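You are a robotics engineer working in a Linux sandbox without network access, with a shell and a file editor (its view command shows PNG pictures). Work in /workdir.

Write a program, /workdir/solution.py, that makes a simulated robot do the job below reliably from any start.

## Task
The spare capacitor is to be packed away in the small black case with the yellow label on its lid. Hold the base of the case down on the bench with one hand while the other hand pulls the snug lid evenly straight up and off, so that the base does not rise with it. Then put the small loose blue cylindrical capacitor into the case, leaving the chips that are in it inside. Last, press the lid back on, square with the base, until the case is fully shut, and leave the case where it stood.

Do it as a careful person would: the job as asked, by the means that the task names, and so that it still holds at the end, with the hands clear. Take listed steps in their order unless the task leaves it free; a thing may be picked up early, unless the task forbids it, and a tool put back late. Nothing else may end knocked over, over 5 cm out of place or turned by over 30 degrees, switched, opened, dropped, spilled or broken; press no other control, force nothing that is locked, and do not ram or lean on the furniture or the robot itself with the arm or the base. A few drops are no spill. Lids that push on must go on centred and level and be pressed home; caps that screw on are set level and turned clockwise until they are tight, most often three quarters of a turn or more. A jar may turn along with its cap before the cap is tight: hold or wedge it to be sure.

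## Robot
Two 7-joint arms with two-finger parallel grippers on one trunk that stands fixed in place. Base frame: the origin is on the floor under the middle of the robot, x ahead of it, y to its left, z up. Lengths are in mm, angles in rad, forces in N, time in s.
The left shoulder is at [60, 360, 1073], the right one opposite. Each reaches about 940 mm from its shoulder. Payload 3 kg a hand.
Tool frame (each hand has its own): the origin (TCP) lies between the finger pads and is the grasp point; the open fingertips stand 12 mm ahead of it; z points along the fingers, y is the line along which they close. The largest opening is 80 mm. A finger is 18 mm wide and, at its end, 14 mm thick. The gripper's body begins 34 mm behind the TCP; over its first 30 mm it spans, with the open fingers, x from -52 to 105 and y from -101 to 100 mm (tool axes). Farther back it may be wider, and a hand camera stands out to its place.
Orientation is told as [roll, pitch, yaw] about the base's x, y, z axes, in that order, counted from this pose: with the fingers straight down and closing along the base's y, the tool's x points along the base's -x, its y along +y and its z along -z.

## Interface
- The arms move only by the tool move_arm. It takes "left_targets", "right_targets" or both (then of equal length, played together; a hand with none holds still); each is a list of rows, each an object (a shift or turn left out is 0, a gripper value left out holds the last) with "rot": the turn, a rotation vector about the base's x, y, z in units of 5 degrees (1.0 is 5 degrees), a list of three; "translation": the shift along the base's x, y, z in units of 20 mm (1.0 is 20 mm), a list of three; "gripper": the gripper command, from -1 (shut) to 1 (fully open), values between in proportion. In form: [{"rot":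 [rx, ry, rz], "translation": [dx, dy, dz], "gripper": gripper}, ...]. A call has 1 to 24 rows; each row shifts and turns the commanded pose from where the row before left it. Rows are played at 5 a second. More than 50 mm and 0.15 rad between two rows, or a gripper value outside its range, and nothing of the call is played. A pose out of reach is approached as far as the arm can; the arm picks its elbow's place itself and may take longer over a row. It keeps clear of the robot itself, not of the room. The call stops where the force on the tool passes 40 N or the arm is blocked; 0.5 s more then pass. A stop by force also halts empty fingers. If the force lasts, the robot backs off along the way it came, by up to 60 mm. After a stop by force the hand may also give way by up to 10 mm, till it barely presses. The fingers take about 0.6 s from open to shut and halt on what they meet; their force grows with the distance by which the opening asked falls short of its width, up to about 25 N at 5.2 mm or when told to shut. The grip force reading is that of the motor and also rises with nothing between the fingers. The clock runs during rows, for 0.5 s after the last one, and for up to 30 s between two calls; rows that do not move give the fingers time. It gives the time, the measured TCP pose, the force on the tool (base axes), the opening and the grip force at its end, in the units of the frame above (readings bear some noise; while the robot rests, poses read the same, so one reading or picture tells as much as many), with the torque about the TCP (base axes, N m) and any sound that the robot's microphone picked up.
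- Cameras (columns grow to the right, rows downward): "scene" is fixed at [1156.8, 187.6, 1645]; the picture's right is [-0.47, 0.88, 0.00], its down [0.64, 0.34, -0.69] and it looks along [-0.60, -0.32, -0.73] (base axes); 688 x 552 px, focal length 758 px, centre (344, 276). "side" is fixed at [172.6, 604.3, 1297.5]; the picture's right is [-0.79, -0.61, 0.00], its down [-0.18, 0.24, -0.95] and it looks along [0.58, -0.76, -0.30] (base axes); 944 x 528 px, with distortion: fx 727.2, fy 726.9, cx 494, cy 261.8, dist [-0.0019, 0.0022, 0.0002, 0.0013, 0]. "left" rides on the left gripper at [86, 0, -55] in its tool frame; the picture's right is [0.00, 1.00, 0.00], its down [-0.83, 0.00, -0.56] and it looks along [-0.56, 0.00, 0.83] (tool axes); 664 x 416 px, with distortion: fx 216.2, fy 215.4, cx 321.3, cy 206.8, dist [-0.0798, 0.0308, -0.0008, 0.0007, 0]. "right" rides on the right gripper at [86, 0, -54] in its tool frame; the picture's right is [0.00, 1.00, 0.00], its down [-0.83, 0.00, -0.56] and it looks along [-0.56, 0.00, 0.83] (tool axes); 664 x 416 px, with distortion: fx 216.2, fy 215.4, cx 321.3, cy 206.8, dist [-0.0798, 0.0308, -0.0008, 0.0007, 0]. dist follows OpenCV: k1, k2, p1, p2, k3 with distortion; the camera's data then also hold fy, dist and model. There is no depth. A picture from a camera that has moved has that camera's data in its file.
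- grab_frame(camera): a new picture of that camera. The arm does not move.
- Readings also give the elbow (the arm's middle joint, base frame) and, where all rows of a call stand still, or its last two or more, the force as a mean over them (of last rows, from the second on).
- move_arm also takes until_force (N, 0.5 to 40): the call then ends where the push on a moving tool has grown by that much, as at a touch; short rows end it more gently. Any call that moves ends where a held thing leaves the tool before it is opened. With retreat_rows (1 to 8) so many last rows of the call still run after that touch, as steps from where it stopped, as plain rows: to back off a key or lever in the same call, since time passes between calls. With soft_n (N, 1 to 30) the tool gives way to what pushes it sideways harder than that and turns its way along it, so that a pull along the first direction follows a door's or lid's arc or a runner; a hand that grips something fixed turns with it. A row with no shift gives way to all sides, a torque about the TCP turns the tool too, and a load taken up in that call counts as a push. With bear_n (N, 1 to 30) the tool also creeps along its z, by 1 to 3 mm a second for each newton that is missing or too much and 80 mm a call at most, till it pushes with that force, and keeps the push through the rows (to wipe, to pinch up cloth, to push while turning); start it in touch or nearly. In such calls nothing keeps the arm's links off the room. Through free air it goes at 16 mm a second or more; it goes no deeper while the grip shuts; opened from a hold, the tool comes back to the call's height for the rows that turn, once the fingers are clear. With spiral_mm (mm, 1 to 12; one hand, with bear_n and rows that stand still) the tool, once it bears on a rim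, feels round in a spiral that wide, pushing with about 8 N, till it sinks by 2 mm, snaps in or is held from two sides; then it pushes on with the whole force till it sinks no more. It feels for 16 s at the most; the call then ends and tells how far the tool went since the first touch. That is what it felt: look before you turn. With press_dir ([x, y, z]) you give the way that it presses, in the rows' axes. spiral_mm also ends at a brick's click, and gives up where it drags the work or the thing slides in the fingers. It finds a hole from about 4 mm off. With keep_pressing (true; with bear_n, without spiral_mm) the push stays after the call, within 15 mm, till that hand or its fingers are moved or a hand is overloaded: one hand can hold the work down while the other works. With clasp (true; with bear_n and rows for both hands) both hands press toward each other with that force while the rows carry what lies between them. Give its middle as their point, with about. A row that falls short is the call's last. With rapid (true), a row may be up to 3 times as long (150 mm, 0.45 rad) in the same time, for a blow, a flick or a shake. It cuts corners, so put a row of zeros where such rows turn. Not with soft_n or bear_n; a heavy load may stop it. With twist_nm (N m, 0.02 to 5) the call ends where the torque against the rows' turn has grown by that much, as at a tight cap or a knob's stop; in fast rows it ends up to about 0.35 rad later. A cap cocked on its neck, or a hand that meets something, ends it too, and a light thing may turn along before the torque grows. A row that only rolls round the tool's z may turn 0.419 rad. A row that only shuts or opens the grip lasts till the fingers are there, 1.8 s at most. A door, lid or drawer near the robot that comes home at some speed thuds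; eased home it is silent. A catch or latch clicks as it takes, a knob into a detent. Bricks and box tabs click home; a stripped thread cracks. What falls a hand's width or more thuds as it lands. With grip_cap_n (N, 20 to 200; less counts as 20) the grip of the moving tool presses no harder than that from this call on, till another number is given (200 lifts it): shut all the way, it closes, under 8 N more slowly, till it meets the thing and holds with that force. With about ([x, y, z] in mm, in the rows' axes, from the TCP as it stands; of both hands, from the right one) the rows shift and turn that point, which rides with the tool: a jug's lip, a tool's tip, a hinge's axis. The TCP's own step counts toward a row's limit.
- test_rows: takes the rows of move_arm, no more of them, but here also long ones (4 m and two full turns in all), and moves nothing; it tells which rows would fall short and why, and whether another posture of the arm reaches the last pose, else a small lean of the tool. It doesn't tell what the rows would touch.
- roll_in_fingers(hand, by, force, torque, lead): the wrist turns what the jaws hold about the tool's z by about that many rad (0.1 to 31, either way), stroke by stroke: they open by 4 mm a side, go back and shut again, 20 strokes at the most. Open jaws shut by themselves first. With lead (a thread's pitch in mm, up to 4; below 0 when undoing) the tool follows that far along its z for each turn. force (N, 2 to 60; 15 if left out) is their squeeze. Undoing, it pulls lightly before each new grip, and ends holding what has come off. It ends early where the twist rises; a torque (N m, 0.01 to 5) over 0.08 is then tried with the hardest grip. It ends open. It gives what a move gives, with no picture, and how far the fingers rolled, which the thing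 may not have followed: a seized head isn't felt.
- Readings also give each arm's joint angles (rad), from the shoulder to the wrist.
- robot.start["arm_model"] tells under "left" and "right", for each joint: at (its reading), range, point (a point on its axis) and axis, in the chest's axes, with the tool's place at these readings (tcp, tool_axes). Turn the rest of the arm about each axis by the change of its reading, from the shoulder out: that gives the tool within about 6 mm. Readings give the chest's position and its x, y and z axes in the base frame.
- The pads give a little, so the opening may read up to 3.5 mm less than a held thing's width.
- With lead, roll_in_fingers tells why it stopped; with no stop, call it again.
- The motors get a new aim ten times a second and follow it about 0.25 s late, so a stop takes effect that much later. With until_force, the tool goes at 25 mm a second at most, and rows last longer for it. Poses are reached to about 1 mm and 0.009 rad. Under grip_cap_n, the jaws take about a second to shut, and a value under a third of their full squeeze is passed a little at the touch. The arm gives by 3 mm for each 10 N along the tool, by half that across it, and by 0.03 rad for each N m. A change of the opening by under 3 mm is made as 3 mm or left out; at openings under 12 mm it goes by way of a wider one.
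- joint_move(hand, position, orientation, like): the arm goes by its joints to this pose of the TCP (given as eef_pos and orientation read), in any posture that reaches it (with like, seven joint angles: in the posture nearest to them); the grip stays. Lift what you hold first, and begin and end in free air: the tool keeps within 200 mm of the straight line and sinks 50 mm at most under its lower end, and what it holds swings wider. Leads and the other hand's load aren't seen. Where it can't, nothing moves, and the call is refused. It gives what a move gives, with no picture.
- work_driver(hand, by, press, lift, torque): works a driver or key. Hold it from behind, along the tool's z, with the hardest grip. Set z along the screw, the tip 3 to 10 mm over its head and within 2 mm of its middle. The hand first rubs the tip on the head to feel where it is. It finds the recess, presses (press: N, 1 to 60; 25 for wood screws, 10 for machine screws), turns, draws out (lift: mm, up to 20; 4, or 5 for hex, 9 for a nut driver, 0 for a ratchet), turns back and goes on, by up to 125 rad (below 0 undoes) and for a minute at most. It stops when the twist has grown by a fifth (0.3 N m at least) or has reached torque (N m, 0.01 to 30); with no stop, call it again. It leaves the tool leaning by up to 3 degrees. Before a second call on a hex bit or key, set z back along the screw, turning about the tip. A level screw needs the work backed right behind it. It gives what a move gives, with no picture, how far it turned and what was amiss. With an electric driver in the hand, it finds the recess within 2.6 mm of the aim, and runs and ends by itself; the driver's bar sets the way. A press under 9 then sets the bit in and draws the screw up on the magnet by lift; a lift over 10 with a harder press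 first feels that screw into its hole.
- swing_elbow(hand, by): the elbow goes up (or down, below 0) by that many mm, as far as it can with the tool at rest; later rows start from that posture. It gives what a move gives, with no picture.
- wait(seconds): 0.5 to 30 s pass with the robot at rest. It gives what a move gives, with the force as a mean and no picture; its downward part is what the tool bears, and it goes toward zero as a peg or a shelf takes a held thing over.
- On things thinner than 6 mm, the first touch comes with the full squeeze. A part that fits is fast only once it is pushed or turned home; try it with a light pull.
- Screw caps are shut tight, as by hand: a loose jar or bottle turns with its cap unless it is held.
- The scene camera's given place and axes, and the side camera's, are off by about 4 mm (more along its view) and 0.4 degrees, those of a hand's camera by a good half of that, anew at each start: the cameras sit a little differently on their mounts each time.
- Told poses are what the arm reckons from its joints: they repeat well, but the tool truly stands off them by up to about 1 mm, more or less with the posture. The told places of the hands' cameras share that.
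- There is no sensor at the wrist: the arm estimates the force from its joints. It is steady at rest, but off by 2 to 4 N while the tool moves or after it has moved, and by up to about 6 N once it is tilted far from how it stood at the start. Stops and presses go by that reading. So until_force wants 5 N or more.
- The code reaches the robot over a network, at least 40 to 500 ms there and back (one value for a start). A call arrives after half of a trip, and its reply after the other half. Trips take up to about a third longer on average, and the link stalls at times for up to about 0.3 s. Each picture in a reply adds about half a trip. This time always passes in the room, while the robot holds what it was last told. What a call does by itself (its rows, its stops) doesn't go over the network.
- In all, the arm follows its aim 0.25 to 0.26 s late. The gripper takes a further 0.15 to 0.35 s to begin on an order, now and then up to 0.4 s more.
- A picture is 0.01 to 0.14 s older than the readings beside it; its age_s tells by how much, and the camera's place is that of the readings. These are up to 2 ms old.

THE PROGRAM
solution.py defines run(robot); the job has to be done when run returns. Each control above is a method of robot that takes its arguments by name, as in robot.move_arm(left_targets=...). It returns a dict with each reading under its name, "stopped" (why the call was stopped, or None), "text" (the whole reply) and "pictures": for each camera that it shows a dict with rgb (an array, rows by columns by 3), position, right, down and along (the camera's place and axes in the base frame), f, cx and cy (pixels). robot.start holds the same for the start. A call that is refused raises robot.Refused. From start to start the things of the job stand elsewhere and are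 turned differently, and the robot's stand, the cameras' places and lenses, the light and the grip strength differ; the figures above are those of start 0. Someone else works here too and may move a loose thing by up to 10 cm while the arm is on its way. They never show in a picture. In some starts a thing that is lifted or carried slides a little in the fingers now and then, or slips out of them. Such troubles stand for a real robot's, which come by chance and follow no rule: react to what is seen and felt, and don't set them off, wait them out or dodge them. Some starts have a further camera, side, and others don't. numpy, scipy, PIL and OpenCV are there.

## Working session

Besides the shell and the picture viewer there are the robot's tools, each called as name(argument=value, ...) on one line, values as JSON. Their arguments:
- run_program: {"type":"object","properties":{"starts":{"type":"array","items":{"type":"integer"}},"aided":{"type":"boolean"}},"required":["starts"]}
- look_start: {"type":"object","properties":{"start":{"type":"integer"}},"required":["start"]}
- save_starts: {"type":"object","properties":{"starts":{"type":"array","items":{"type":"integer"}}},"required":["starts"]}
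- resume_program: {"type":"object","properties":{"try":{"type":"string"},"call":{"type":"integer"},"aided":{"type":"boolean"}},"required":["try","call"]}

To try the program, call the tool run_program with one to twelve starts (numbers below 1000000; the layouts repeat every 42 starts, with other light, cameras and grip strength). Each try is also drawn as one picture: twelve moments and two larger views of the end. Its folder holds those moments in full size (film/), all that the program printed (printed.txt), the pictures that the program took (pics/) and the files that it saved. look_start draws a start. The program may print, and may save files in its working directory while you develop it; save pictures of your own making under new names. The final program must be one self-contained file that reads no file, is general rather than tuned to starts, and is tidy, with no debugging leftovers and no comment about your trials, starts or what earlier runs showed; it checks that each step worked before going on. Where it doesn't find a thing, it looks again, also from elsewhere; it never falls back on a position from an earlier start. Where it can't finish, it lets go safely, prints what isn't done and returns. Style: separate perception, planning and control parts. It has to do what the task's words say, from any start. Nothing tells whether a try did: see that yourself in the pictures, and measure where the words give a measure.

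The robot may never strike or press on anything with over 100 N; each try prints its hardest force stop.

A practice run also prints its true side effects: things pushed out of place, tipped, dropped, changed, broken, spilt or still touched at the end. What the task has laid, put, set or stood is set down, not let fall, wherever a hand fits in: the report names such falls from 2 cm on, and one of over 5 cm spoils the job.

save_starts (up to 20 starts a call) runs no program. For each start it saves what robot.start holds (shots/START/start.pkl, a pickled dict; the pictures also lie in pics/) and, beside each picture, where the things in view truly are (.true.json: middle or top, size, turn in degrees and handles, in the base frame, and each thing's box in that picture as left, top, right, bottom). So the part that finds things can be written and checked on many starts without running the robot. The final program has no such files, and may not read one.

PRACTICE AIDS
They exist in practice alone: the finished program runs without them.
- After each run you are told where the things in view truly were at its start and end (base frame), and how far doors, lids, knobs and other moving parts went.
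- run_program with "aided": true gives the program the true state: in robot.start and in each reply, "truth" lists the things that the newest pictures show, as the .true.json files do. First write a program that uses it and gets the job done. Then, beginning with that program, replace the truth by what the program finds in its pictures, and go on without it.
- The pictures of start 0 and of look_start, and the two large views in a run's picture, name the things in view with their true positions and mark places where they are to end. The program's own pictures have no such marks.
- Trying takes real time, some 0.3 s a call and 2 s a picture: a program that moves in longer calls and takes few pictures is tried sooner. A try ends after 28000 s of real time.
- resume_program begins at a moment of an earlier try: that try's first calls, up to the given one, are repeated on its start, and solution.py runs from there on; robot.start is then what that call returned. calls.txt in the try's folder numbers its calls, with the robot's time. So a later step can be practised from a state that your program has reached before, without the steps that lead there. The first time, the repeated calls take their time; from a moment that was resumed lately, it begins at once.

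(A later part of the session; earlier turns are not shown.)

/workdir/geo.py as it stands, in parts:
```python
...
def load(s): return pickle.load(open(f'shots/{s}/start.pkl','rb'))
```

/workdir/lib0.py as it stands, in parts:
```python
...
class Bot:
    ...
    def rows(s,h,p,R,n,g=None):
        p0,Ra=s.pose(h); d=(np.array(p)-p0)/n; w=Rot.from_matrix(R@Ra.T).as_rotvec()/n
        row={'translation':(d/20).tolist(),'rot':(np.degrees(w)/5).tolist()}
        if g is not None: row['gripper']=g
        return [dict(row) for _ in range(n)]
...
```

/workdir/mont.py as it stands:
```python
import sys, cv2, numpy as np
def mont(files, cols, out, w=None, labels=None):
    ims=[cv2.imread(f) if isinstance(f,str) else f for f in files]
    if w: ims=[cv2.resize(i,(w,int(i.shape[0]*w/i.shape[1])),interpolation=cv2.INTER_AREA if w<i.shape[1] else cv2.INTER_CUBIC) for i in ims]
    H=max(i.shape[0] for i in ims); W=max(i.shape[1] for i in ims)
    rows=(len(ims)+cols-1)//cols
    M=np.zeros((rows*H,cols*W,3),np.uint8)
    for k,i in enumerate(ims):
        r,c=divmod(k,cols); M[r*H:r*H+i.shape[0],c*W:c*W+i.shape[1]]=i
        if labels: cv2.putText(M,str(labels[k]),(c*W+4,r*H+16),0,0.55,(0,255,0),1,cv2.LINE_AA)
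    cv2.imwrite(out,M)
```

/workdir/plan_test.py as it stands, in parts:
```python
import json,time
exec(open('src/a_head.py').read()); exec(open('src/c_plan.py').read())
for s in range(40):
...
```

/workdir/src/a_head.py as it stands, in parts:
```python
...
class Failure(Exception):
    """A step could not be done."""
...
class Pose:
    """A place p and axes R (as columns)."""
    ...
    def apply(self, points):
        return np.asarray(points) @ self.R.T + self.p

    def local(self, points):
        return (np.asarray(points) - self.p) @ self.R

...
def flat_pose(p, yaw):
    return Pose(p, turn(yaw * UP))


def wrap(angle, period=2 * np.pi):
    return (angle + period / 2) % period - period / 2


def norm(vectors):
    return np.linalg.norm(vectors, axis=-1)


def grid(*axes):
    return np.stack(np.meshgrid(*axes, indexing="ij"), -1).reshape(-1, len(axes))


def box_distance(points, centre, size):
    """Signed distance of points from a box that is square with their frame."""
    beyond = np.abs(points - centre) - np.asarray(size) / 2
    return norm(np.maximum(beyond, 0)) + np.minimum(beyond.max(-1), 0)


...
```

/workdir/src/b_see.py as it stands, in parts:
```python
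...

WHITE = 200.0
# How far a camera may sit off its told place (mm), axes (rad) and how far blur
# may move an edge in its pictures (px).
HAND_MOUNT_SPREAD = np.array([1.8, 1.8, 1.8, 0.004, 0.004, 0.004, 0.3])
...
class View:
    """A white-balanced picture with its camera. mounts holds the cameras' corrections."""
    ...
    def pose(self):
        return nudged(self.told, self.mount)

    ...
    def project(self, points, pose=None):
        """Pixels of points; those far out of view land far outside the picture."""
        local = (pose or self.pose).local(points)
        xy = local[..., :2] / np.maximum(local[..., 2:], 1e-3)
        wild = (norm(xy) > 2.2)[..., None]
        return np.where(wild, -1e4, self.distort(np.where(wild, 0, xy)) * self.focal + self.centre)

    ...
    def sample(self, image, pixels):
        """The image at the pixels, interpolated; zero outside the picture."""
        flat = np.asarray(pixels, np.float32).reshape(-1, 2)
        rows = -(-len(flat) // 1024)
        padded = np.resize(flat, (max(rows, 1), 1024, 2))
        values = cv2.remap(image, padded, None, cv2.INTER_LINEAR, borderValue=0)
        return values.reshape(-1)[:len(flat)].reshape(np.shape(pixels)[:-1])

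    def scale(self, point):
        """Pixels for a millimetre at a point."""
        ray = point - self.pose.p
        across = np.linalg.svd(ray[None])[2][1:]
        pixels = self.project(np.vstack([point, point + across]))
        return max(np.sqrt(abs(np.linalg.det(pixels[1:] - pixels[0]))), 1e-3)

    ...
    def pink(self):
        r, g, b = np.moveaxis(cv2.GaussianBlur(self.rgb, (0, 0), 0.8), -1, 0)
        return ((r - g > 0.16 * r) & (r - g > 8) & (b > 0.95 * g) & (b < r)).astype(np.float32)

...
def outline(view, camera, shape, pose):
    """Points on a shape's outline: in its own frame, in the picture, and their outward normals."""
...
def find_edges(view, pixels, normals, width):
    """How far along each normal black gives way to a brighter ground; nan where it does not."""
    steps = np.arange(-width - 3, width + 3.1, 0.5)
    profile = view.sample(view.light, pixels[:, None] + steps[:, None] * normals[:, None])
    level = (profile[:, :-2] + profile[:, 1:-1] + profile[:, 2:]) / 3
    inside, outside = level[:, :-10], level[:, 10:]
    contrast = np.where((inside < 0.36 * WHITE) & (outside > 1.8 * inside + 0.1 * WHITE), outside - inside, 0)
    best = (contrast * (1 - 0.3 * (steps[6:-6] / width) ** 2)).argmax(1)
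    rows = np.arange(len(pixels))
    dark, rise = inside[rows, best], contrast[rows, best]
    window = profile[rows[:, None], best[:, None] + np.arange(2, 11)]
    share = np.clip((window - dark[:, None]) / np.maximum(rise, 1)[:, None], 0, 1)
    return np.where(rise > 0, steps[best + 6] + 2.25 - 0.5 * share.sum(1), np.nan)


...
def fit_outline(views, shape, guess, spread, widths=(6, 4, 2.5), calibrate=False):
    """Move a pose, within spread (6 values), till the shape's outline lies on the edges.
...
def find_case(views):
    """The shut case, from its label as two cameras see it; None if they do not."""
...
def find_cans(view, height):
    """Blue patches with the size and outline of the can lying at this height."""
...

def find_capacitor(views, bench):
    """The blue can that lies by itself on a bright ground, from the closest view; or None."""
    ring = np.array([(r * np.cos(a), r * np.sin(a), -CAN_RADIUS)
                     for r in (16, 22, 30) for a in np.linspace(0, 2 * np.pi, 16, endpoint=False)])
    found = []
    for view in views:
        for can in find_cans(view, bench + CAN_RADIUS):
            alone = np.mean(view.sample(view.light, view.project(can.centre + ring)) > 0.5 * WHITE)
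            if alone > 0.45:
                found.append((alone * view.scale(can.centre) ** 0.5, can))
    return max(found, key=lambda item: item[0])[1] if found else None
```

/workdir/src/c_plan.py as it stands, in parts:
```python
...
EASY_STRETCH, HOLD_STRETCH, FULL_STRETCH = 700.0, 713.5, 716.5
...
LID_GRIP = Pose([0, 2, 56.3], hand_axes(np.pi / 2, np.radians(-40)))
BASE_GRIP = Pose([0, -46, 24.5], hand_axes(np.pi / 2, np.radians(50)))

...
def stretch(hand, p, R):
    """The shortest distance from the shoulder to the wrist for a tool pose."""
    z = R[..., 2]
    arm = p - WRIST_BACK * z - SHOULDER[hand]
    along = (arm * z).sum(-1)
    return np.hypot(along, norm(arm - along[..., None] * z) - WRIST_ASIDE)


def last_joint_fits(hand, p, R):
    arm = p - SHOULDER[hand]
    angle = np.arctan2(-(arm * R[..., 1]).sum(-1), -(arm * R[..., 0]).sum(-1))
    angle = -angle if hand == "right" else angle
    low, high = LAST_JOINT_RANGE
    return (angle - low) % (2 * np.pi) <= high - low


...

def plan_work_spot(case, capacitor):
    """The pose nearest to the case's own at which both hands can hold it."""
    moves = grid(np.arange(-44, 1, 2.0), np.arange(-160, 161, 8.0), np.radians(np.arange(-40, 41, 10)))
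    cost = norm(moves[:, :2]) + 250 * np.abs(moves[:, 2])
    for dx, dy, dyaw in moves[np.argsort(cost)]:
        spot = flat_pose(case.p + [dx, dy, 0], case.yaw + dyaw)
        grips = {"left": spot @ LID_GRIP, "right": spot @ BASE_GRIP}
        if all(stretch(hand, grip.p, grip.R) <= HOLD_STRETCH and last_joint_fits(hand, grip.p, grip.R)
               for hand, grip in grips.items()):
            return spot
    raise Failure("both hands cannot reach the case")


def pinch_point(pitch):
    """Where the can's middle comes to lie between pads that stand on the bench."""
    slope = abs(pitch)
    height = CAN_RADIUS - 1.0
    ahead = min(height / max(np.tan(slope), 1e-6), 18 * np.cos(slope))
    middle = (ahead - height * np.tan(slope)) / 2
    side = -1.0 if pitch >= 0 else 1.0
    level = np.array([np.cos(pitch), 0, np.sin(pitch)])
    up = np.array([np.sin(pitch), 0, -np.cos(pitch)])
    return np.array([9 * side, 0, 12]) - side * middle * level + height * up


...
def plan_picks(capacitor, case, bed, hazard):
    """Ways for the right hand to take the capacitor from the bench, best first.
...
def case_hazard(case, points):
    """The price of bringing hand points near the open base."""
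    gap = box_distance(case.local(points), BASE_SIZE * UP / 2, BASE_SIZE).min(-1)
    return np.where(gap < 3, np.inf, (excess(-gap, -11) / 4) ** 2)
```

```bash
cd /workdir; python3 -c "
from mont import mont
d='runs/003_start21/pics/'
fs=['004_left','006_right','017_left','018_right','033_left','034_right','038_left','039_right']
mont([d+f+'.png' for f in fs],2,'v/m.png',664,fs)"; cat exp1.py; cat runs/003_start21/printed.txt | cut -c1-220 | head -80
```

```text
def run(robot):
    b=Bot(robot); print(type(robot.start['truth']), dir(robot))
    c=np.array(truth(robot.start,'black chip case')['centre']); c[2]=0
    RL=slant(1,50,0); RR=slant(-1,40,1)
    pl=c+[0,3,906.5]; pr=c+[0,-46,874]
    b.test('L',left=(pl+[0,60,100],RL)); b.test('R',right=(pr+[0,-80,100],RR))
    b.go('pre',left=(pl+[0,60,100],RL),right=(pr+[0,-80,100],RR))
    print(b.last['text'])
    b.pic('left'); b.pic('right'); b.pic('side')
    b.go('L down',left=(pl+[0,0,30],RL))
    b.go('L at',step=15,left=(pl,RL))
    for a,up in ((35,1),(40,1),(45,1),(50,1)):
        b.test('R %d %d'%(a,up),right=(pr,slant(-1,a,up)))
    b.go('R pre',right=(pr+[0,-35,10],RR))
    b.go('R at',step=12,right=(pr,RR))
    print(b.last['text'])
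    b.pic('left'); b.pic('right'); b.pic('side')
    b.grip('right',-1)
    b.grip('left',-1)
    for i in range(8):
        b.go('lift',step=3,left=(pl+[0,0,3*(i+1)],RL))
    b.pic('left'); b.pic('right'); b.pic('side')
    b.go('away',step=20,left=(pl+[0,110,40],RL))
    b.pic('left'); b.pic('right'); b.pic('side'); b.pic('scene')
<class 'list'> ['Refused', '__class__', '__delattr__', '__dict__', '__dir__', '__doc__', '__eq__', '__firstlineno__', '__format__', '__ge__', '__getattr__', '__getattribute__', '__getstate__', '__gt__', '__hash__', '__in
TEST L every row is in reach
TEST R every row is in reach
-- pre t 4.7 stopped None pics []
   left [728.3, 162.3, 1006.3] F [0.0, 2.2, 0.2] M [-0.01, 0.1, 0.36] open 80.0 0.1 err [-0.7  0.3 -0.2] rot [ 0.    -0.005  0.005]
   right [728.7, -24.9, 974.5] F [-1.7, 1.3, 0.6] M [-0.06, -0.2, -0.22] open 80.0 0.1 err [-0.3  2.1  0.5] rot [0.    0.002 0.004]
   TEXT ["left joints allow a turn about the tool's z of: [1.92, -4.014]", "right joints allow a turn about the tool's z of: [0.698, -5.76]"]
       black chip case [729.0, 99.0, 870.0] 0.0 0 [57.0, 98.0, 40.0]
       spare capacitor [839.0, -119.0, 855.0] 11.0 0 [30.0, 10.0, 10.0]
       chip case lid [729.0, 99.0, 896.0] 0.0 0 [58.0, 99.0, 12.0]
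clock: 4.7
left_eef_pos: [728.3, 162.3, 1006.3]
left_orientation: [0.007, -0.698, -1.57]
left_contact_force: [0.0, 2.2, 0.2]
left_ft_torque: [-0.01, 0.1, 0.36]
left_opening: 80.0
left_grasp_force: 0.1
left_joint angles: [-0.056, 0.49, 0.241, 1.662, 0.703, 1.0, -1.806]
left_elbow: [280.0, 353.1, 1314.0]
right_eef_pos: [728.7, -24.9, 974.5]
right_orientation: [-0.003, 0.873, -1.569]
right_contact_force: [-1.7, 1.3, 0.6]
right_ft_torque: [-0.06, -0.2, -0.22]
right_opening: 80.0
right_grasp_force: 0.1
right_joint angles: [0.178, 0.642, 0.187, 1.545, 0.963, 0.915, 1.281]
right_elbow: [307.0, -300.2, 1278.1]
left joints allow a turn about the tool's z of: [1.92, -4.014]
right joints allow a turn about the tool's z of: [0.698, -5.76]
chest position: [-0.0, -0.1, 1073.0]
chest axes: [[1.0, 0.0, 0.0], [0.0, 1.0, 0.0], [0.0, 0.0, 1.0]]
-- L down t 7.6 stopped None pics []
   left [728.9, 102.3, 936.8] F [-0.6, 2.9, 1.6] M [-0.14, 0.03, 0.37] open 80.0 0.0 err [-0.1  0.3  0.3] rot [-0.002  0.004 -0.001]
   right [728.4, -25.3, 974.0] F [-2.3, 1.1, 0.6] M [-0.04, -0.22, -0.31] open 80.0 0.1 
   TEXT ["left joints allow a turn about the tool's z of: [2.618, -4.014]"]
       black chip case [729.0, 99.0, 870.0] 0.0 0 [57.0, 98.0, 40.0]
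       spare capacitor [839.0, -119.0, 855.0] 11.0 0 [30.0, 10.0, 10.0]
       chip case lid [729.0, 99.0, 896.0] 0.0 0 [58.0, 99.0, 12.0]
-- L at t 9.0 stopped None pics []
   left [728.9, 102.1, 906.0] F [0.0, 1.9, 1.5] M [-0.16, 0.11, 0.33] open 80.0 0.0 err [-0.1  0.1 -0.5] rot [-0.002  0.004 -0.001]
   right [728.3, -25.3, 974.1] F [-2.3, 1.0, 0.1] M [0.0, -0.2, -0.32] open 80.0 0.0 
   TEXT ["left joints allow a turn about the tool's z of: [2.618, -4.014]"]
       black chip case [729.0, 99.0, 870.0] 0.0 0 [57.0, 98.0, 40.0]
       spare capacitor [839.0, -119.0, 855.0] 11.0 0 [30.0, 10.0, 10.0]
       chip case lid [729.0, 99.0, 896.0] 0.0 0 [58.0, 99.0, 12.0]
TEST R 35 1 every row is in reach
TEST R 40 1 every row is in reach
TEST R 45 1 every row is in reach
TEST R 50 1 every row is in reach
-- R pre t 12.4 stopped None pics []
   left [728.7, 102.0, 905.9] F [0.0, 1.9, 0.8] M [-0.11, 0.11, 0.3] open 80.0 0.1 
   right [729.7, 16.6, 884.3] F [-0.2, 0.9, 0.7] M [-0.09, -0.14, -0.15] open 80.0 0.0 err [ 0.7 -1.4  0.3] rot [-0.002  0.002 -0.003]
   TEXT ["right joints allow a turn about the tool's z of: [0.873, -5.76]"]
       black chip case [729.0, 99.0, 870.0] 0.0 0 [57.0, 98.0, 40.0]
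       spare capacitor [839.0, -119.0, 855.0] 11.0 0 [30.0, 10.0, 10.0]
       chip case lid [729.0, 99.0, 896.0] 0.0 0 [58.0, 99.0, 12.0]
-- R at t 14.0 stopped None pics []
   left [728.7, 102.0, 905.9] F [0.0, 1.9, 0.8] M [-0.12, 0.08, 0.31] open 80.0 0.0 
   right [729.0, 52.7, 873.7] F [-1.8, -0.1, 0.0] M [-0.04, -0.22, -0.19] open 80.0 0.1 err [ 0.  -0.3 -0.3] rot [-0.002  0.003 -0.003]
   TEXT ["right joints allow a turn about the tool's z of: [0.873, -5.76]"]
       black chip case [729.0, 99.0, 870.0] 0.0 0 [57.0, 98.0, 40.0]
       spare capacitor [839.0, -119.0, 855.0] 11.0 0 [30.0, 10.0, 10.0]
       chip case lid [729.0, 99.0, 896.0] 0.0 0 [58.0, 99.0, 12.0]
clock: 14.0
left_eef_pos: [728.7, 102.0, 905.9]
left_orientation: [-0.005, -0.698, -1.569]
left_contact_force: [0.0, 1.9, 0.8]
left_ft_torque: [-0.12, 0.08, 0.31]
left_opening: 80.0
left_grasp_force: 0.0
left_joint angles: [0.021, 0.682, 0.281, 1.63, 0.721, 0.82, -1.84]
left_elbow: [319.9, 331.9, 1268.0]
right_eef_pos: [729.0, 52.7, 873.7]
right_orientation: [-0.005, 0.871, -1.578]
right_contact_force: [-1.8, -0.1, 0.0]
right_ft_torque: [-0.04, -0.22, -0.19]
right_opening: 80.0
right_grasp_force: 0.1
right_joint angles: [0.283, 0.899, 0.223, 1.375, 0.986, 0.761, 1.262]
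right_elbow: [340.9, -260.0, 1206.9]
```

View /workdir/v/m.png

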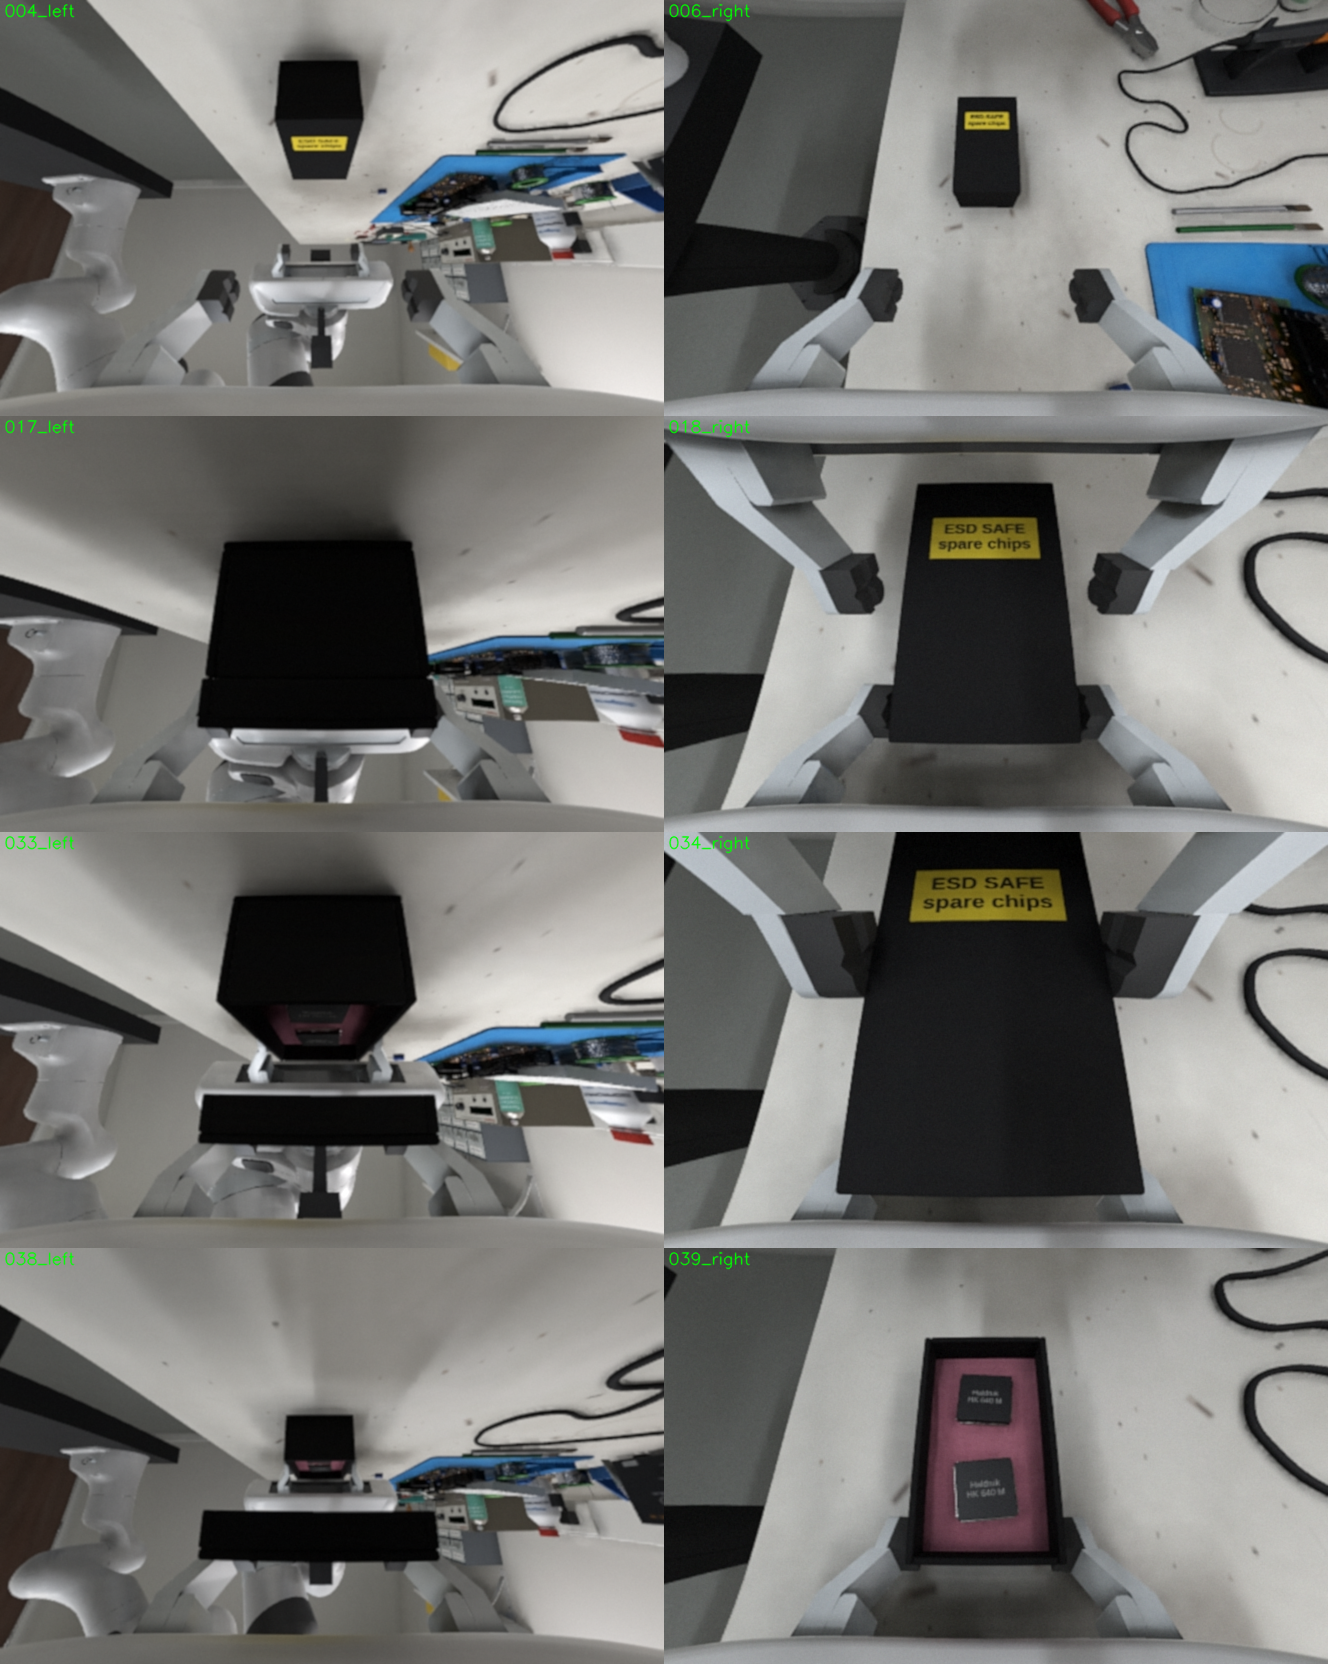

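```bash
cd /workdir; cat > dev.py <<'EOF'
import json,time,pickle,sys,glob,os
for f in ('a_head','b_see','c_plan'): exec(open(f'/workdir/src/{f}.py').read())
np.set_printoptions(precision=2,suppress=True,linewidth=200)
from mont import mont
def pic(path):
    d=json.load(open(path+'.json')); d['rgb']=cv2.imread(path+'.png')[...,::-1].copy(); return d
def view(path,mounts): return View(path.split('_')[-1],pic(path),mounts)
def draw(v,shape,pose,scale=2):
    im=cv2.resize(np.clip(v.rgb[...,::-1]*1.15,0,255).astype(np.uint8),None,fx=scale,fy=scale,interpolation=cv2.INTER_CUBIC)
    _,px,n=outline(v,v.pose,shape,pose)
    off=find_edges(v,px,n,3) if len(px) else []
    for p,o in zip(px,off):
        cv2.circle(im,tuple(np.round((p+.5)*scale-.5).astype(int)),2,(0,255,0) if abs(o)<1.5 else (0,0,255),-1)
    return im
EOF
cat runs/003_start21/pics/004_left.json; cat > t1.py <<'EOF'
from dev import *
d='runs/003_start21/pics/'
m={}
V=[view(d+'000_'+c,m) for c in ('scene','side','left','right')]
c=find_case(V); print(c.p,c.yaw)
V2=[view(d+n,m) for n in ('004_left','006_right')]
c=fit_outline(V+V2,CASE_SHAPE,c,[15,15,15,1e-6,1e-6,.1],(10,6,4,2.5),True); print(c.p,c.yaw); print(m)
V3=[view(d+n,m) for n in ('017_left','018_right')]
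c=fit_outline(V+V2+V3,CASE_SHAPE,c,[15,15,15,1e-6,1e-6,.1],(10,6,4,2.5),True); print(c.p,c.yaw); print(m)
for v in V+V2+V3:
    _,px,n=outline(v,v.pose,CASE_SHAPE,c); o=find_edges(v,px,n,3); print(v.camera,len(o),np.nanmedian(o),np.nanstd(o))
mont([draw(v,CASE_SHAPE,c,1) for v in V2+V3],2,'v/m.png')
EOF
python3 t1.py
```

```text
{"position": [727.7, 263.2, 993.9], "right": [1.0, 0.0045, 0.0063], "down": [-0.0048, -0.2723, 0.9622], "along": [0.006, -0.9622, -0.2723], "f": 216.2, "cx": 321.3, "cy": 206.8, "fy": 215.4, "dist": [-0.0798, 0.0308, -0.0008, 0.0007, 0], "model": "radial", "age_s": 0.029}[728.92  99.61 848.45] 0.00010156373598051463
[728.41  98.76 850.01] -0.0008478423937598907
{'left': array([ 0.93, -0.68, -0.25,  0.  ,  0.  ,  0.  , -0.51]), 'right': array([-0.85,  0.62,  2.16, -0.  , -0.  , -0.  , -0.42]), 'scene': array([-1.56, -0.43, -4.11, -0.  , -0.  ,  0.  , -0.31]), 'side': array([ 1.26, -1.82, -2.34,  0.  ,  0.  , -0.  , -0.24])}
[728.71  98.56 850.45] -0.0024339722045096128
{'left': array([ 1.2 , -1.73,  0.37, -0.  ,  0.  ,  0.  , -0.59]), 'right': array([-0.28, -0.64,  2.12, -0.01, -0.  , -0.  , -0.52]), 'scene': array([-1.68, -0.54, -4.39, -0.  , -0.  ,  0.  , -0.32]), 'side': array([ 0.89, -2.21, -2.49,  0.  ,  0.  , -0.  , -0.24])}
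scene 74 -0.3394397497177124 0.16855843083807795
side 85 -0.27786922454833984 0.24544933163287663
left 57 -0.5903878211975098 0.17104513667532736
right 63 -0.5107824802398682 0.1265204022887357
left 94 -0.7146601676940918 0.2244614162265506
right 68 -0.5422186851501465 0.16098602467880907
left 84 -0.21427655220031738 1.0021017539102683
right 56 -0.5945404767990112 0.49474601728308526
```

```bash
cd /workdir; cat > t2.py <<'EOF'
from dev import *
import dev
src=open('src/b_see.py').read()
for gamma,bias in ((1,0),(1,0.4),(2.2,0),(1.5,0)):
    s=src.replace("share = np.clip((window - dark[:, None]) / np.maximum(rise, 1)[:, None], 0, 1)",
      f"share = np.clip((window**{gamma} - dark[:, None]**{gamma}) / np.maximum((dark+rise)**{gamma}-dark**{gamma}, 1)[:, None], 0, 1)").replace("+ 2.25 - 0.5",f"+ {2.25+bias} - 0.5")
    g=dict(vars(dev)); exec(s,g)
    E=[];B=[]
    for st in range(40):
        T={x['name']:x for x in json.load(open(f'shots/{st}/pics/000_scene.true.json'))['things']}
        d=pickle.load(open(f'shots/{st}/start.pkl','rb')); m={}
        V=[g['View'](c,p,m) for c,p in d['pictures'].items()]
        c=g['find_case'](V)
        E.append(c.p-T['black chip case']['centre']+[0,0,20]); B.append([m[k][6] for k in ('scene','side','left','right')])
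    print(gamma,bias,np.mean(E,0),np.std(E,0),np.mean(B,0),np.std(B,0))
EOF
python3 t2.py
```

```text
1 0 [ 1.07 -0.56 -3.83] [1.83 1.33 1.84] [-0.22 -0.2  -0.3  -0.34] [0.11 0.09 0.13 0.12]
1 0.4 [-0.47 -0.94 -1.76] [1.59 1.17 1.8 ] [-0.03  0.   -0.05 -0.08] [0.11 0.08 0.13 0.12]
2.2 0 [-0.54 -0.93 -1.89] [1.62 1.19 1.82] [-0.13 -0.05 -0.02 -0.07] [0.1  0.07 0.11 0.09]
1.5 0 [ 0.31 -0.74 -2.92] [1.71 1.26 1.82] [-0.18 -0.13 -0.17 -0.21] [0.11 0.08 0.12 0.1 ]
```

```bash
cd /workdir; python3 - <<'EOF'
import json
for s in (0,17):
    seen={}
    for c in ('scene','side','left','right'):
        for x in json.load(open(f'shots/{s}/pics/000_{c}.true.json'))['things']: seen[x['name']]=x
    print(s)
    for n,x in seen.items(): print('  ',n,x.get('centre') or x.get('top'),x.get('size'),x.get('yaw'))
EOF
python3 plan_test.py
```

```text
0
   black chip case [729.0, 49.0, 870.0] [57.0, 98.0, 40.0] 0.0
   spare capacitor [868.0, -161.0, 855.0] [30.0, 10.0, 10.0] 110.0
   chip case lid [729.0, 49.0, 896.0] [58.0, 99.0, 12.0] 0.0
   pliers [913.0, 291.0, 858.0] [173.0, 40.0, 16.0] -70.0
   preheater power key [921.0, 400.0, 876.0] None None
   preheater dial [911.0, 444.0, 874.0] None None
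17
   black chip case [779.0, 99.0, 870.0] [57.0, 98.0, 40.0] 0.0
   spare capacitor [860.0, 46.0, 855.0] [30.0, 10.0, 10.0] -119.0
   chip case lid [779.0, 99.0, 896.0] [58.0, 99.0, 12.0] 0.0
   new relay [986.0, -153.0, 863.0] [17.0, 17.0, 17.0] -96.0
0 [729.0, 49.0] shift [0. 0.] cap [868.0, -161.0] 110.0 cost 4.1 pitch 30 skew 14 roll -2.5 spin 123 wd 708 | rel 0.8 spin 180 z 898 wd 629 t 0.0
1 [779.0, 99.0] shift [0. 0.] cap [722.0, -186.0] 61.0 cost 1.5 pitch 20 skew 0 roll 0.0 spin 61 wd 650 | rel 1.0 spin 180 z 898 wd 697 t 0.1
2 [729.0, 99.0] shift [0. 0.] cap [717.0, -4.0] -170.0 cost 1.1 pitch 15 skew 0 roll 0.0 spin 190 wd 611 | rel 0.7 spin 180 z 897 wd 695 t 0.1
3 [828.0, 99.0] shift [-16.   0.] cap [845.0, -21.0] 67.0 cost 3.1 pitch -25 skew -7 roll 0.0 spin 60 wd 705 | rel 1.5 spin 6 z 899 wd 699 t 0.0
4 [828.0, 99.0] shift [-16.   0.] cap [806.0, -220.0] 13.0 cost 2.2 pitch 30 skew 0 roll 0.0 spin 193 wd 583 | rel 1.1 spin 186 z 899 wd 700 t 0.1
5 [829.0, 149.0] shift [-34.  -8.] cap [845.0, -192.0] 103.0 cost 3.3 pitch 30 skew 7 roll 0.0 spin 110 wd 708 | rel 1.4 spin 186 z 899 wd 701 t 0.1
6 [729.0, 49.0] shift [0. 0.] cap [788.0, 15.0] 54.0 cost 8.5 pitch 5 skew -28 roll 0.0 spin 206 wd 712 | rel 0.6 spin 180 z 896 wd 697 t 0.0
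7 [779.0, 99.0] shift [0. 0.] cap [842.0, -187.0] 14.0 cost 1.5 pitch 20 skew 0 roll 0.0 spin 194 wd 648 | rel 1.0 spin 180 z 898 wd 697 t 0.1
8 [829.0, 99.0] shift [-14.  -8.] cap [786.0, -96.0] -100.0 cost 2.4 pitch 30 skew 7 roll 0.0 spin -93 wd 652 | rel 1.0 spin 180 z 899 wd 702 t 0.1
9 [778.0, 49.0] shift [0. 0.] cap [764.0, -240.0] -32.0 cost 1.2 pitch 15 skew 0 roll 0.0 spin 148 wd 588 | rel 0.9 spin 180 z 898 wd 693 t 0.1
10 [829.0, 99.0] shift [-14.  -8.] cap [864.0, -125.0] -128.0 cost 2.6 pitch -25 skew 0 roll 0.0 spin 52 wd 687 | rel 1.4 spin -0 z 899 wd 702 t 0.0
11 [729.0, 149.0] shift [0. 0.] cap [681.0, -23.0] 150.0 cost 1.3 pitch 15 skew 0 roll 0.0 spin 150 wd 592 | rel 1.1 spin 180 z 898 wd 699 t 0.1
12 [779.0, 99.0] shift [0. 0.] cap [759.0, -53.0] 57.0 cost 1.9 pitch -20 skew 0 roll 0.0 spin 57 wd 622 | rel 1.0 spin -0 z 898 wd 697 t 0.1
13 [779.0, 99.0] shift [0. 0.] cap [677.0, -294.0] 89.0 cost 1.5 pitch 20 skew 0 roll 0.0 spin 89 wd 546 | rel 1.0 spin 180 z 898 wd 697 t 0.1
14 [729.0, 99.0] shift [0. 0.] cap [788.0, 5.0] 74.0 cost 1.2 pitch -15 skew 0 roll 0.0 spin 74 wd 692 | rel 0.7 spin -0 z 897 wd 695 t 0.0
15 [729.0, 149.0] shift [0. 0.] cap [679.0, 4.0] -43.0 cost 1.3 pitch 15 skew 0 roll 0.0 spin -43 wd 648 | rel 1.1 spin 180 z 898 wd 699 t 0.1
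16 [728.0, 149.0] shift [0. 0.] cap [730.0, -108.0] 170.0 cost 1.3 pitch 15 skew 0 roll 0.0 spin -10 wd 678 | rel 1.1 spin 180 z 898 wd 698 t 0.1
17 NONE
18 [729.0, 49.0] shift [0. 0.] cap [815.0, -226.0] 126.0 cost 0.7 pitch 5 skew 0 roll 0.0 spin 126 wd 671 | rel 0.6 spin 180 z 896 wd 697 t 0.1
19 [729.0, 99.0] shift [0. 0.] cap [777.0, 2.0] 0.0 cost 2.1 pitch 5 skew 0 roll -2.5 spin 180 wd 695 | rel 1.1 spin 180 z 897 wd 694 t 0.1
20 [779.0, 149.0] shift [0. 0.] cap [698.0, 151.0] 135.0 cost 3.3 pitch 30 skew 14 roll -0.0 spin 149 wd 701 | rel 1.1 spin 186 z 899 wd 703 t 0.1
21 [729.0, 99.0] shift [0. 0.] cap [839.0, -119.0] 11.0 cost 1.0 pitch 15 skew 0 roll 0.0 spin 191 wd 677 | rel 0.7 spin 180 z 897 wd 695 t 0.0
22 [779.0, 99.0] shift [0. 0.] cap [767.0, -127.0] 91.0 cost 1.5 pitch 20 skew 0 roll 0.0 spin 91 wd 681 | rel 1.0 spin 180 z 898 wd 697 t 0.1
23 [729.0, 99.0] shift [0. 0.] cap [809.0, -45.0] -151.0 cost 1.0 pitch 15 skew 0 roll 0.0 spin 209 wd 674 | rel 0.7 spin 180 z 897 wd 695 t 0.0
24 [829.0, 149.0] shift [-34.  -8.] cap [832.0, -10.0] 6.0 cost 3.0 pitch 30 skew 7 roll 0.0 spin 193 wd 673 | rel 1.4 spin 186 z 899 wd 701 t 0.0
25 [779.0, 99.0] shift [0. 0.] cap [745.0, -28.0] -125.0 cost 1.9 pitch -20 skew 0 roll 0.0 spin 55 wd 617 | rel 1.0 spin -0 z 898 wd 697 t 0.1
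26 [828.0, 99.0] shift [-16.   0.] cap [822.0, -243.0] 53.0 cost 2.7 pitch -25 skew 0 roll 0.0 spin 53 wd 628 | rel 1.5 spin 6 z 899 wd 699 t 0.1
27 [828.0, 99.0] shift [-16.   0.] cap [838.0, -303.0] 95.0 cost 2.2 pitch 30 skew 0 roll -0.0 spin 95 wd 698 | rel 1.1 spin 186 z 899 wd 700 t 0.1
28 [779.0, 99.0] shift [0. 0.] cap [678.0, -2.0] -157.0 cost 1.5 pitch 20 skew 0 roll 0.0 spin 203 wd 562 | rel 1.0 spin 180 z 898 wd 697 t 0.1
29 [779.0, 99.0] shift [0. 0.] cap [730.0, -18.0] -41.0 cost 1.8 pitch 20 skew -7 roll 0.0 spin -48 wd 686 | rel 1.0 spin 180 z 898 wd 697 t 0.1
30 [779.0, 149.0] shift [0. 0.] cap [740.0, -31.0] 25.0 cost 2.3 pitch 30 skew 0 roll 0.0 spin 205 wd 580 | rel 1.1 spin 186 z 899 wd 703 t 0.1
31 [779.0, 99.0] shift [0. 0.] cap [696.0, 84.0] -81.0 cost 3.2 pitch 10 skew 0 roll -2.5 spin 99 wd 697 | rel 1.9 spin 186 z 898 wd 703 t 0.1
32 [779.0, 99.0] shift [0. 0.] cap [664.0, -154.0] -120.0 cost 1.5 pitch 20 skew 0 roll 0.0 spin 60 wd 609 | rel 1.0 spin 180 z 898 wd 697 t 0.1
33 [729.0, 99.0] shift [0. 0.] cap [637.0, -40.0] 4.0 cost 1.0 pitch 15 skew 0 roll -0.0 spin 184 wd 526 | rel 0.7 spin 180 z 897 wd 695 t 0.1
34 [779.0, 149.0] shift [0. 0.] cap [753.0, -232.0] -94.0 cost 2.3 pitch 30 skew 0 roll 0.0 spin -94 wd 599 | rel 1.1 spin 186 z 899 wd 703 t 0.1
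35 [829.0, 49.0] shift [0. 0.] cap [787.0, -225.0] 172.0 cost 1.8 pitch 25 skew 0 roll 0.0 spin 172 wd 579 | rel 1.0 spin 180 z 899 wd 701 t 0.1
36 [829.0, 99.0] shift [-14.  -8.] cap [763.0, 13.0] -61.0 cost 3.1 pitch 25 skew -7 roll -0.0 spin -68 wd 704 | rel 1.4 spin 180 z 899 wd 702 t 0.1
37 [778.0, 99.0] shift [0. 0.] cap [805.0, -341.0] 36.0 cost 1.8 pitch 15 skew 0 roll 0.0 spin 36 wd 705 | rel 1.3 spin 186 z 898 wd 704 t 0.1
38 [829.0, 99.0] shift [-14.  -8.] cap [715.0, 101.0] 142.0 cost 2.1 pitch 30 skew 0 roll 0.0 spin 142 wd 690 | rel 1.0 spin 180 z 899 wd 702 t 0.1
39 [828.0, 149.0] shift [-30. -16.] cap [737.0, 96.0] 44.0 cost 3.9 pitch 30 skew -14 roll -0.0 spin 210 wd 640 | rel 1.4 spin 186 z 899 wd 699 t 0.1
left -1.435231128405603
right 1.7387236793284018
```

```bash
cd /workdir; python3 - <<'EOF'
import re
p='src/b_see.py'; s=open(p).read()
s=s.replace("""    dark, rise = inside[rows, best], contrast[rows, best]
    window = profile[rows[:, None], best[:, None] + np.arange(2, 11)]
    share = np.clip((window - dark[:, None]) / np.maximum(rise, 1)[:, None], 0, 1)
    return np.where(rise > 0, steps[best + 6] + 2.25 - 0.5 * share.sum(1), np.nan)
""","""    dark, bright = inside[rows, best, None] ** GAMMA, outside[rows, best, None] ** GAMMA
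    window = profile[rows[:, None], best[:, None] + np.arange(2, 11)] ** GAMMA
    share = np.clip((window - dark) / np.maximum(bright - dark, 1), 0, 1)
    return np.where(contrast[rows, best] > 0, steps[best + 6] + 2.25 - 0.5 * share.sum(1), np.nan)
""").replace("WHITE = 200.0\n","WHITE = 200.0\nGAMMA = 2.2\n")
i=s.index("def find_capacitor(")
s=s[:i]+'''def find_capacitors(views, bench):
    """Blue cans that lie by themselves on a bright ground; the most convincing comes first."""
    ring = np.array([(r * np.cos(a), r * np.sin(a), -CAN_RADIUS)
                     for r in (16, 22, 30) for a in np.linspace(0, 2 * np.pi, 16, endpoint=False)])
    sightings = []
    for view in views:
        for can in find_cans(view, bench + CAN_RADIUS):
            alone = np.mean(view.sample(view.light, view.project(can.centre + ring)) > 0.5 * WHITE)
            if alone > 0.45:
                sightings.append((alone * view.scale(can.centre), can))
    groups = []
    for weight, can in sorted(sightings, key=lambda sighting: -sighting[0]):
        same = [group for group in groups if norm(group[1].centre - can.centre) < 20]
        if same:
            same[0][0] += weight
        else:
            groups.append([weight, can])
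    return [can for _, can in sorted(groups, key=lambda group: -group[0])]


# ---- The bench and the inside of the case ----

class Ground:
    """Where some pictures show the bench top to be bare."""

    def __init__(self, views, height):
        self.masks = [(view, view.bare()) for view in views]
        self.height = height

    def bare(self, points):
        points = np.array(points, float)
        points[..., 2] = self.height
        return np.max([view.sample(mask, view.project(points)) for view, mask in self.masks], axis=0) > 0.5


def find_bed(view, base):
    """Where along the open base a strip of foam lies free from wall to wall; None if none is seen."""
    along = np.arange(-36, 36.1, 1.0)
    strip = base.apply(grid(np.arange(-13, 13.1, 2.0), along, [FOAM_TOP]))
    free = view.sample(view.pink(), view.project(strip)).reshape(-1, len(along)).mean(0)
    window = np.convolve(free, np.hanning(25) / np.hanning(25).sum(), "same")
    best = (window - 0.004 * np.abs(along)).argmax()
    return along[best] if window[best] > 0.4 else None
'''
open(p,'w').write(s)

p='src/c_plan.py'; s=open(p).read()
s=s.replace("BASE_GRIP = Pose([0, -46, 24.5]","BASE_GRIP = Pose([0, -46, 26.0]")
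i=s.index("def plan_work_spot("); j=s.index("def pinch_point(")
s=s[:i]+s[j:]
s=s.rstrip()+'''


def can_hold(spot):
    grips = {"left": spot @ LID_GRIP, "right": spot @ BASE_GRIP}
    return all(stretch(hand, grip.p, grip.R) <= HOLD_STRETCH and last_joint_fits(hand, grip.p, grip.R)
               for hand, grip in grips.items())


def can_slide(case, spot, capacitor, ground):
    """Whether the case stays on bare bench, and off the capacitor, on its way to a spot."""
    sole = grid(np.linspace(-0.5, 0.5, 7), np.linspace(-0.5, 0.5, 11), [0]) * (BASE_SIZE + 8)
    way = [flat_pose(case.p + t * (spot.p - case.p), case.yaw + t * wrap(spot.yaw - case.yaw))
           for t in np.linspace(0, 1, 9)]
    if capacitor:
        gaps = [box_distance(pose.local(capacitor.centre), 0, BASE_SIZE) for pose in way]
        if min(gaps) < min(gaps[0], CAN_LENGTH / 2 + LEAD_LENGTH + 5) - 0.1:
            return False
    swept = np.concatenate([pose.apply(sole) for pose in way])
    fresh = swept[box_distance(case.local(swept), 0, BASE_SIZE) > 12]
    return len(fresh) == 0 or ground.bare(fresh).mean() > 0.93


def plan_work_spot(case, capacitor, ground):
    """Where to open the case: where it stands, unless reach or the capacitor asks for a slide."""
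    moves = grid(np.arange(-64, 41, 2.0), np.arange(-160, 161, 8.0), np.radians(np.arange(-40, 41, 10)))
    efforts = norm(moves[:, :2]) / 8 + 30 * np.abs(moves[:, 2]) + 6 * moves.any(1)
    best, least, tried = None, np.inf, []
    for i in np.argsort(efforts):
        if efforts[i] >= least or len(tried) > 80:
            break
        spot = flat_pose(case.p + [*moves[i, :2], 0], case.yaw + moves[i, 2])
        mark = moves[i] * [1, 1, 60]
        if (tried and norm(np.array(tried) - mark).min() < 12) or not can_hold(spot):
            continue
        if can_slide(case, spot, capacitor, ground):
            tried.append(mark)
            picks = plan_picks(capacitor, spot, 0.0, lambda points: case_hazard(spot, points)) if capacitor else []
            cost = efforts[i] + (picks[0].cost if picks else 100 * bool(capacitor))
            if cost < least:
                best, least = spot, cost
    if best is None:
        raise Failure("both hands cannot reach the case")
    return best
'''
open(p,'w').write(s)
EOF
cat > t3.py <<'EOF'
from dev import *
for st in range(40):
    T={x['name']:x for x in json.load(open(f'shots/{st}/pics/000_scene.true.json'))['things']}
    d=pickle.load(open(f'shots/{st}/start.pkl','rb')); m={}
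    V=[View(c,p,m) for c,p in d['pictures'].items()]
    c=find_case(V); K=find_capacitors(V,c.p[2]); k=K[0]; t=time.time()
    spot=plan_work_spot(c,k,Ground(V,c.p[2]))
    P=plan_picks(k,spot,0,lambda p:case_hazard(spot,p)); b=P[0]
    print(st,c.p,len(K),k.centre-T['spare capacitor']['centre'],'shift',(spot.p-c.p)[:2],'%.0f'%np.degrees(spot.yaw),'cost %.1f pitch %.0f skew %.0f t %.1f'%(b.cost,np.degrees(b.pitch),np.degrees(b.skew),time.time()-t))
EOF
python3 t3.py
```

```text
0 [729.4   47.3  846.57] 2 [-3.44  2.46 -3.43] shift [0. 0.] -0 cost 4.0 pitch 25 skew 14 t 0.3
1 [776.3  100.   849.73] 1 [ 2.15  5.74 -0.27] shift [0. 0.] 0 cost 1.5 pitch 20 skew 0 t 0.3
2 [727.58  95.7  848.67] 2 [-8.67 -5.66 -1.33] shift [0. 0.] 0 cost 1.0 pitch 15 skew 0 t 0.3
3 [825.16  97.92 848.12] 2 [-2.18  3.34 -1.88] shift [-10.  -8.] -0 cost 3.2 pitch -25 skew -7 t 0.6
4 [828.44  98.15 847.34] 1 [ 7.25  0.98 -2.66] shift [-16.   0.] -0 cost 2.2 pitch 30 skew 0 t 0.6
5 [829.43 147.78 847.6 ] 2 [-1.11  3.48 -2.4 ] shift [-34.  -8.] -0 cost 3.2 pitch 30 skew 7 t 0.8
6 [728.57  47.42 843.3 ] 2 [ 3.56  4.08 -6.7 ] shift [0. 0.] -0 cost 7.2 pitch 10 skew -28 t 0.2
7 [778.11  95.47 850.33] 1 [ 3.67 -6.15  0.33] shift [0. 0.] -0 cost 1.5 pitch 20 skew 0 t 0.3
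8 [830.4   97.96 844.96] 3 [-0.71 -5.52 -5.04] shift [-16.  -8.] 0 cost 2.3 pitch 30 skew 7 t 0.6
9 [779.13  47.55 847.84] 2 [ 5.85 -4.61 -2.16] shift [0. 0.] 0 cost 1.2 pitch 15 skew 0 t 0.3
10 [826.43  95.5  850.25] 1 [-6.94 -9.23  0.25] shift [-14.   0.] 0 cost 2.6 pitch -25 skew 0 t 0.5
11 [727.28 148.66 848.29] 4 [-7.41  5.07 -1.71] shift [0. 0.] 0 cost 1.3 pitch 15 skew 0 t 0.3
12 [774.87  99.02 848.62] 2 [-1.58  4.61 -1.38] shift [0. 0.] -0 cost 1.8 pitch -15 skew 0 t 0.3
13 [779.83  97.34 847.16] 1 [ 0.    4.85 -2.84] shift [0. 0.] -0 cost 1.5 pitch 20 skew 0 t 0.3
14 [726.22  98.63 848.81] 2 [ 0.28  6.27 -1.19] shift [0. 0.] -0 cost 1.2 pitch -15 skew 0 t 0.2
15 [729.8  149.03 845.32] 4 [ 4.36 -4.28 -4.68] shift [0. 0.] 0 cost 1.3 pitch 15 skew 0 t 0.3
16 [726.99 149.2  849.88] 2 [-9.96  0.97 -0.12] shift [0. 0.] -0 cost 1.3 pitch 15 skew 0 t 0.3
17 [777.73  96.45 846.82] 2 [-5.28 -8.24 -3.18] shift [-52.   0.] 0 cost 6.5 pitch 35 skew -28 t 3.4
18 [726.63  48.08 849.45] 1 [-6.33  2.76 -0.55] shift [0. 0.] 0 cost 0.7 pitch 5 skew 0 t 0.3
19 [730.35  98.32 849.11] 1 [ 7.84 -0.29 -0.89] shift [0. 0.] 0 cost 1.8 pitch 5 skew -7 t 0.3
20 [776.57 149.01 847.98] 1 [-7.36  1.31 -2.02] shift [0. 0.] -0 cost 2.5 pitch 30 skew 7 t 0.3
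21 [727.63  99.29 850.81] 2 [5.68 0.44 0.81] shift [0. 0.] 0 cost 1.0 pitch 15 skew 0 t 0.3
22 [779.92  96.76 847.93] 2 [ 1.46  0.28 -2.07] shift [0. 0.] -0 cost 1.5 pitch 20 skew 0 t 0.3
23 [727.31  99.55 851.78] 2 [-7.22 -3.82  1.78] shift [0. 0.] 0 cost 1.0 pitch 15 skew 0 t 0.3
24 [826.65 145.8  848.64] 2 [ 2.39 -4.41 -1.36] shift [-30.  -8.] -0 cost 2.9 pitch 30 skew 7 t 0.8
25 [778.53  98.59 845.77] 2 [-4.51 -4.76 -4.23] shift [0. 0.] -0 cost 1.9 pitch -20 skew 0 t 0.3
26 [829.16  98.05 849.24] 3 [ 5.66  6.04 -0.76] shift [-14.  -8.] 0 cost 2.6 pitch -25 skew 0 t 0.6
27 [828.87  99.51 845.67] 1 [-1.89  8.22 -4.33] shift [-14.  -8.] -0 cost 2.1 pitch 30 skew 0 t 0.6
28 [778.61  96.82 847.86] 2 [-8.61 -3.48 -2.14] shift [0. 0.] -0 cost 1.5 pitch 20 skew 0 t 0.3
29 [776.95  98.44 849.22] 2 [-0.59 -6.24 -0.78] shift [0. 0.] -0 cost 1.5 pitch 20 skew 0 t 0.3
30 [778.12 147.73 847.88] 2 [ 4.4   1.07 -2.12] shift [0. 0.] 0 cost 2.2 pitch 30 skew 0 t 0.3
31 [779.77  98.29 846.39] 3 [  1.69 -11.8   -3.61] shift [0. 0.] 0 cost 3.2 pitch 10 skew 0 t 0.3
32 [781.04  98.86 848.96] 1 [ 4.97  3.12 -1.04] shift [0. 0.] -0 cost 1.5 pitch 20 skew 0 t 0.3
33 [727.19 100.   851.58] 3 [6.39 1.81 1.58] shift [0. 0.] -0 cost 1.0 pitch 15 skew 0 t 0.3
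34 [776.65 148.38 850.12] 1 [-1.78 -3.87  0.12] shift [0. 0.] -0 cost 2.2 pitch 30 skew 0 t 0.3
35 [829.87  46.91 846.89] 1 [-6.89 -0.76 -3.11] shift [-2.  0.] -0 cost 1.7 pitch 25 skew 0 t 0.3
36 [830.82  99.67 847.56] 1 [ 4.96 -6.15 -2.44] shift [-16.  -8.] -0 cost 3.2 pitch 30 skew -14 t 0.6
37 [780.34  99.28 849.5 ] 1 [ 3.79 -2.63 -0.5 ] shift [0. 0.] -0 cost 1.9 pitch -20 skew 0 t 0.3
38 [830.02  98.6  845.6 ] 2 [ 1.8 -1.5 -4.4] shift [-16.  -8.] 0 cost 2.1 pitch 30 skew 0 t 0.5
39 [827.56 147.57 846.78] 2 [ 6.74  7.44 -3.22] shift [-22. -32.] -0 cost 3.5 pitch 20 skew -7 t 0.5
```

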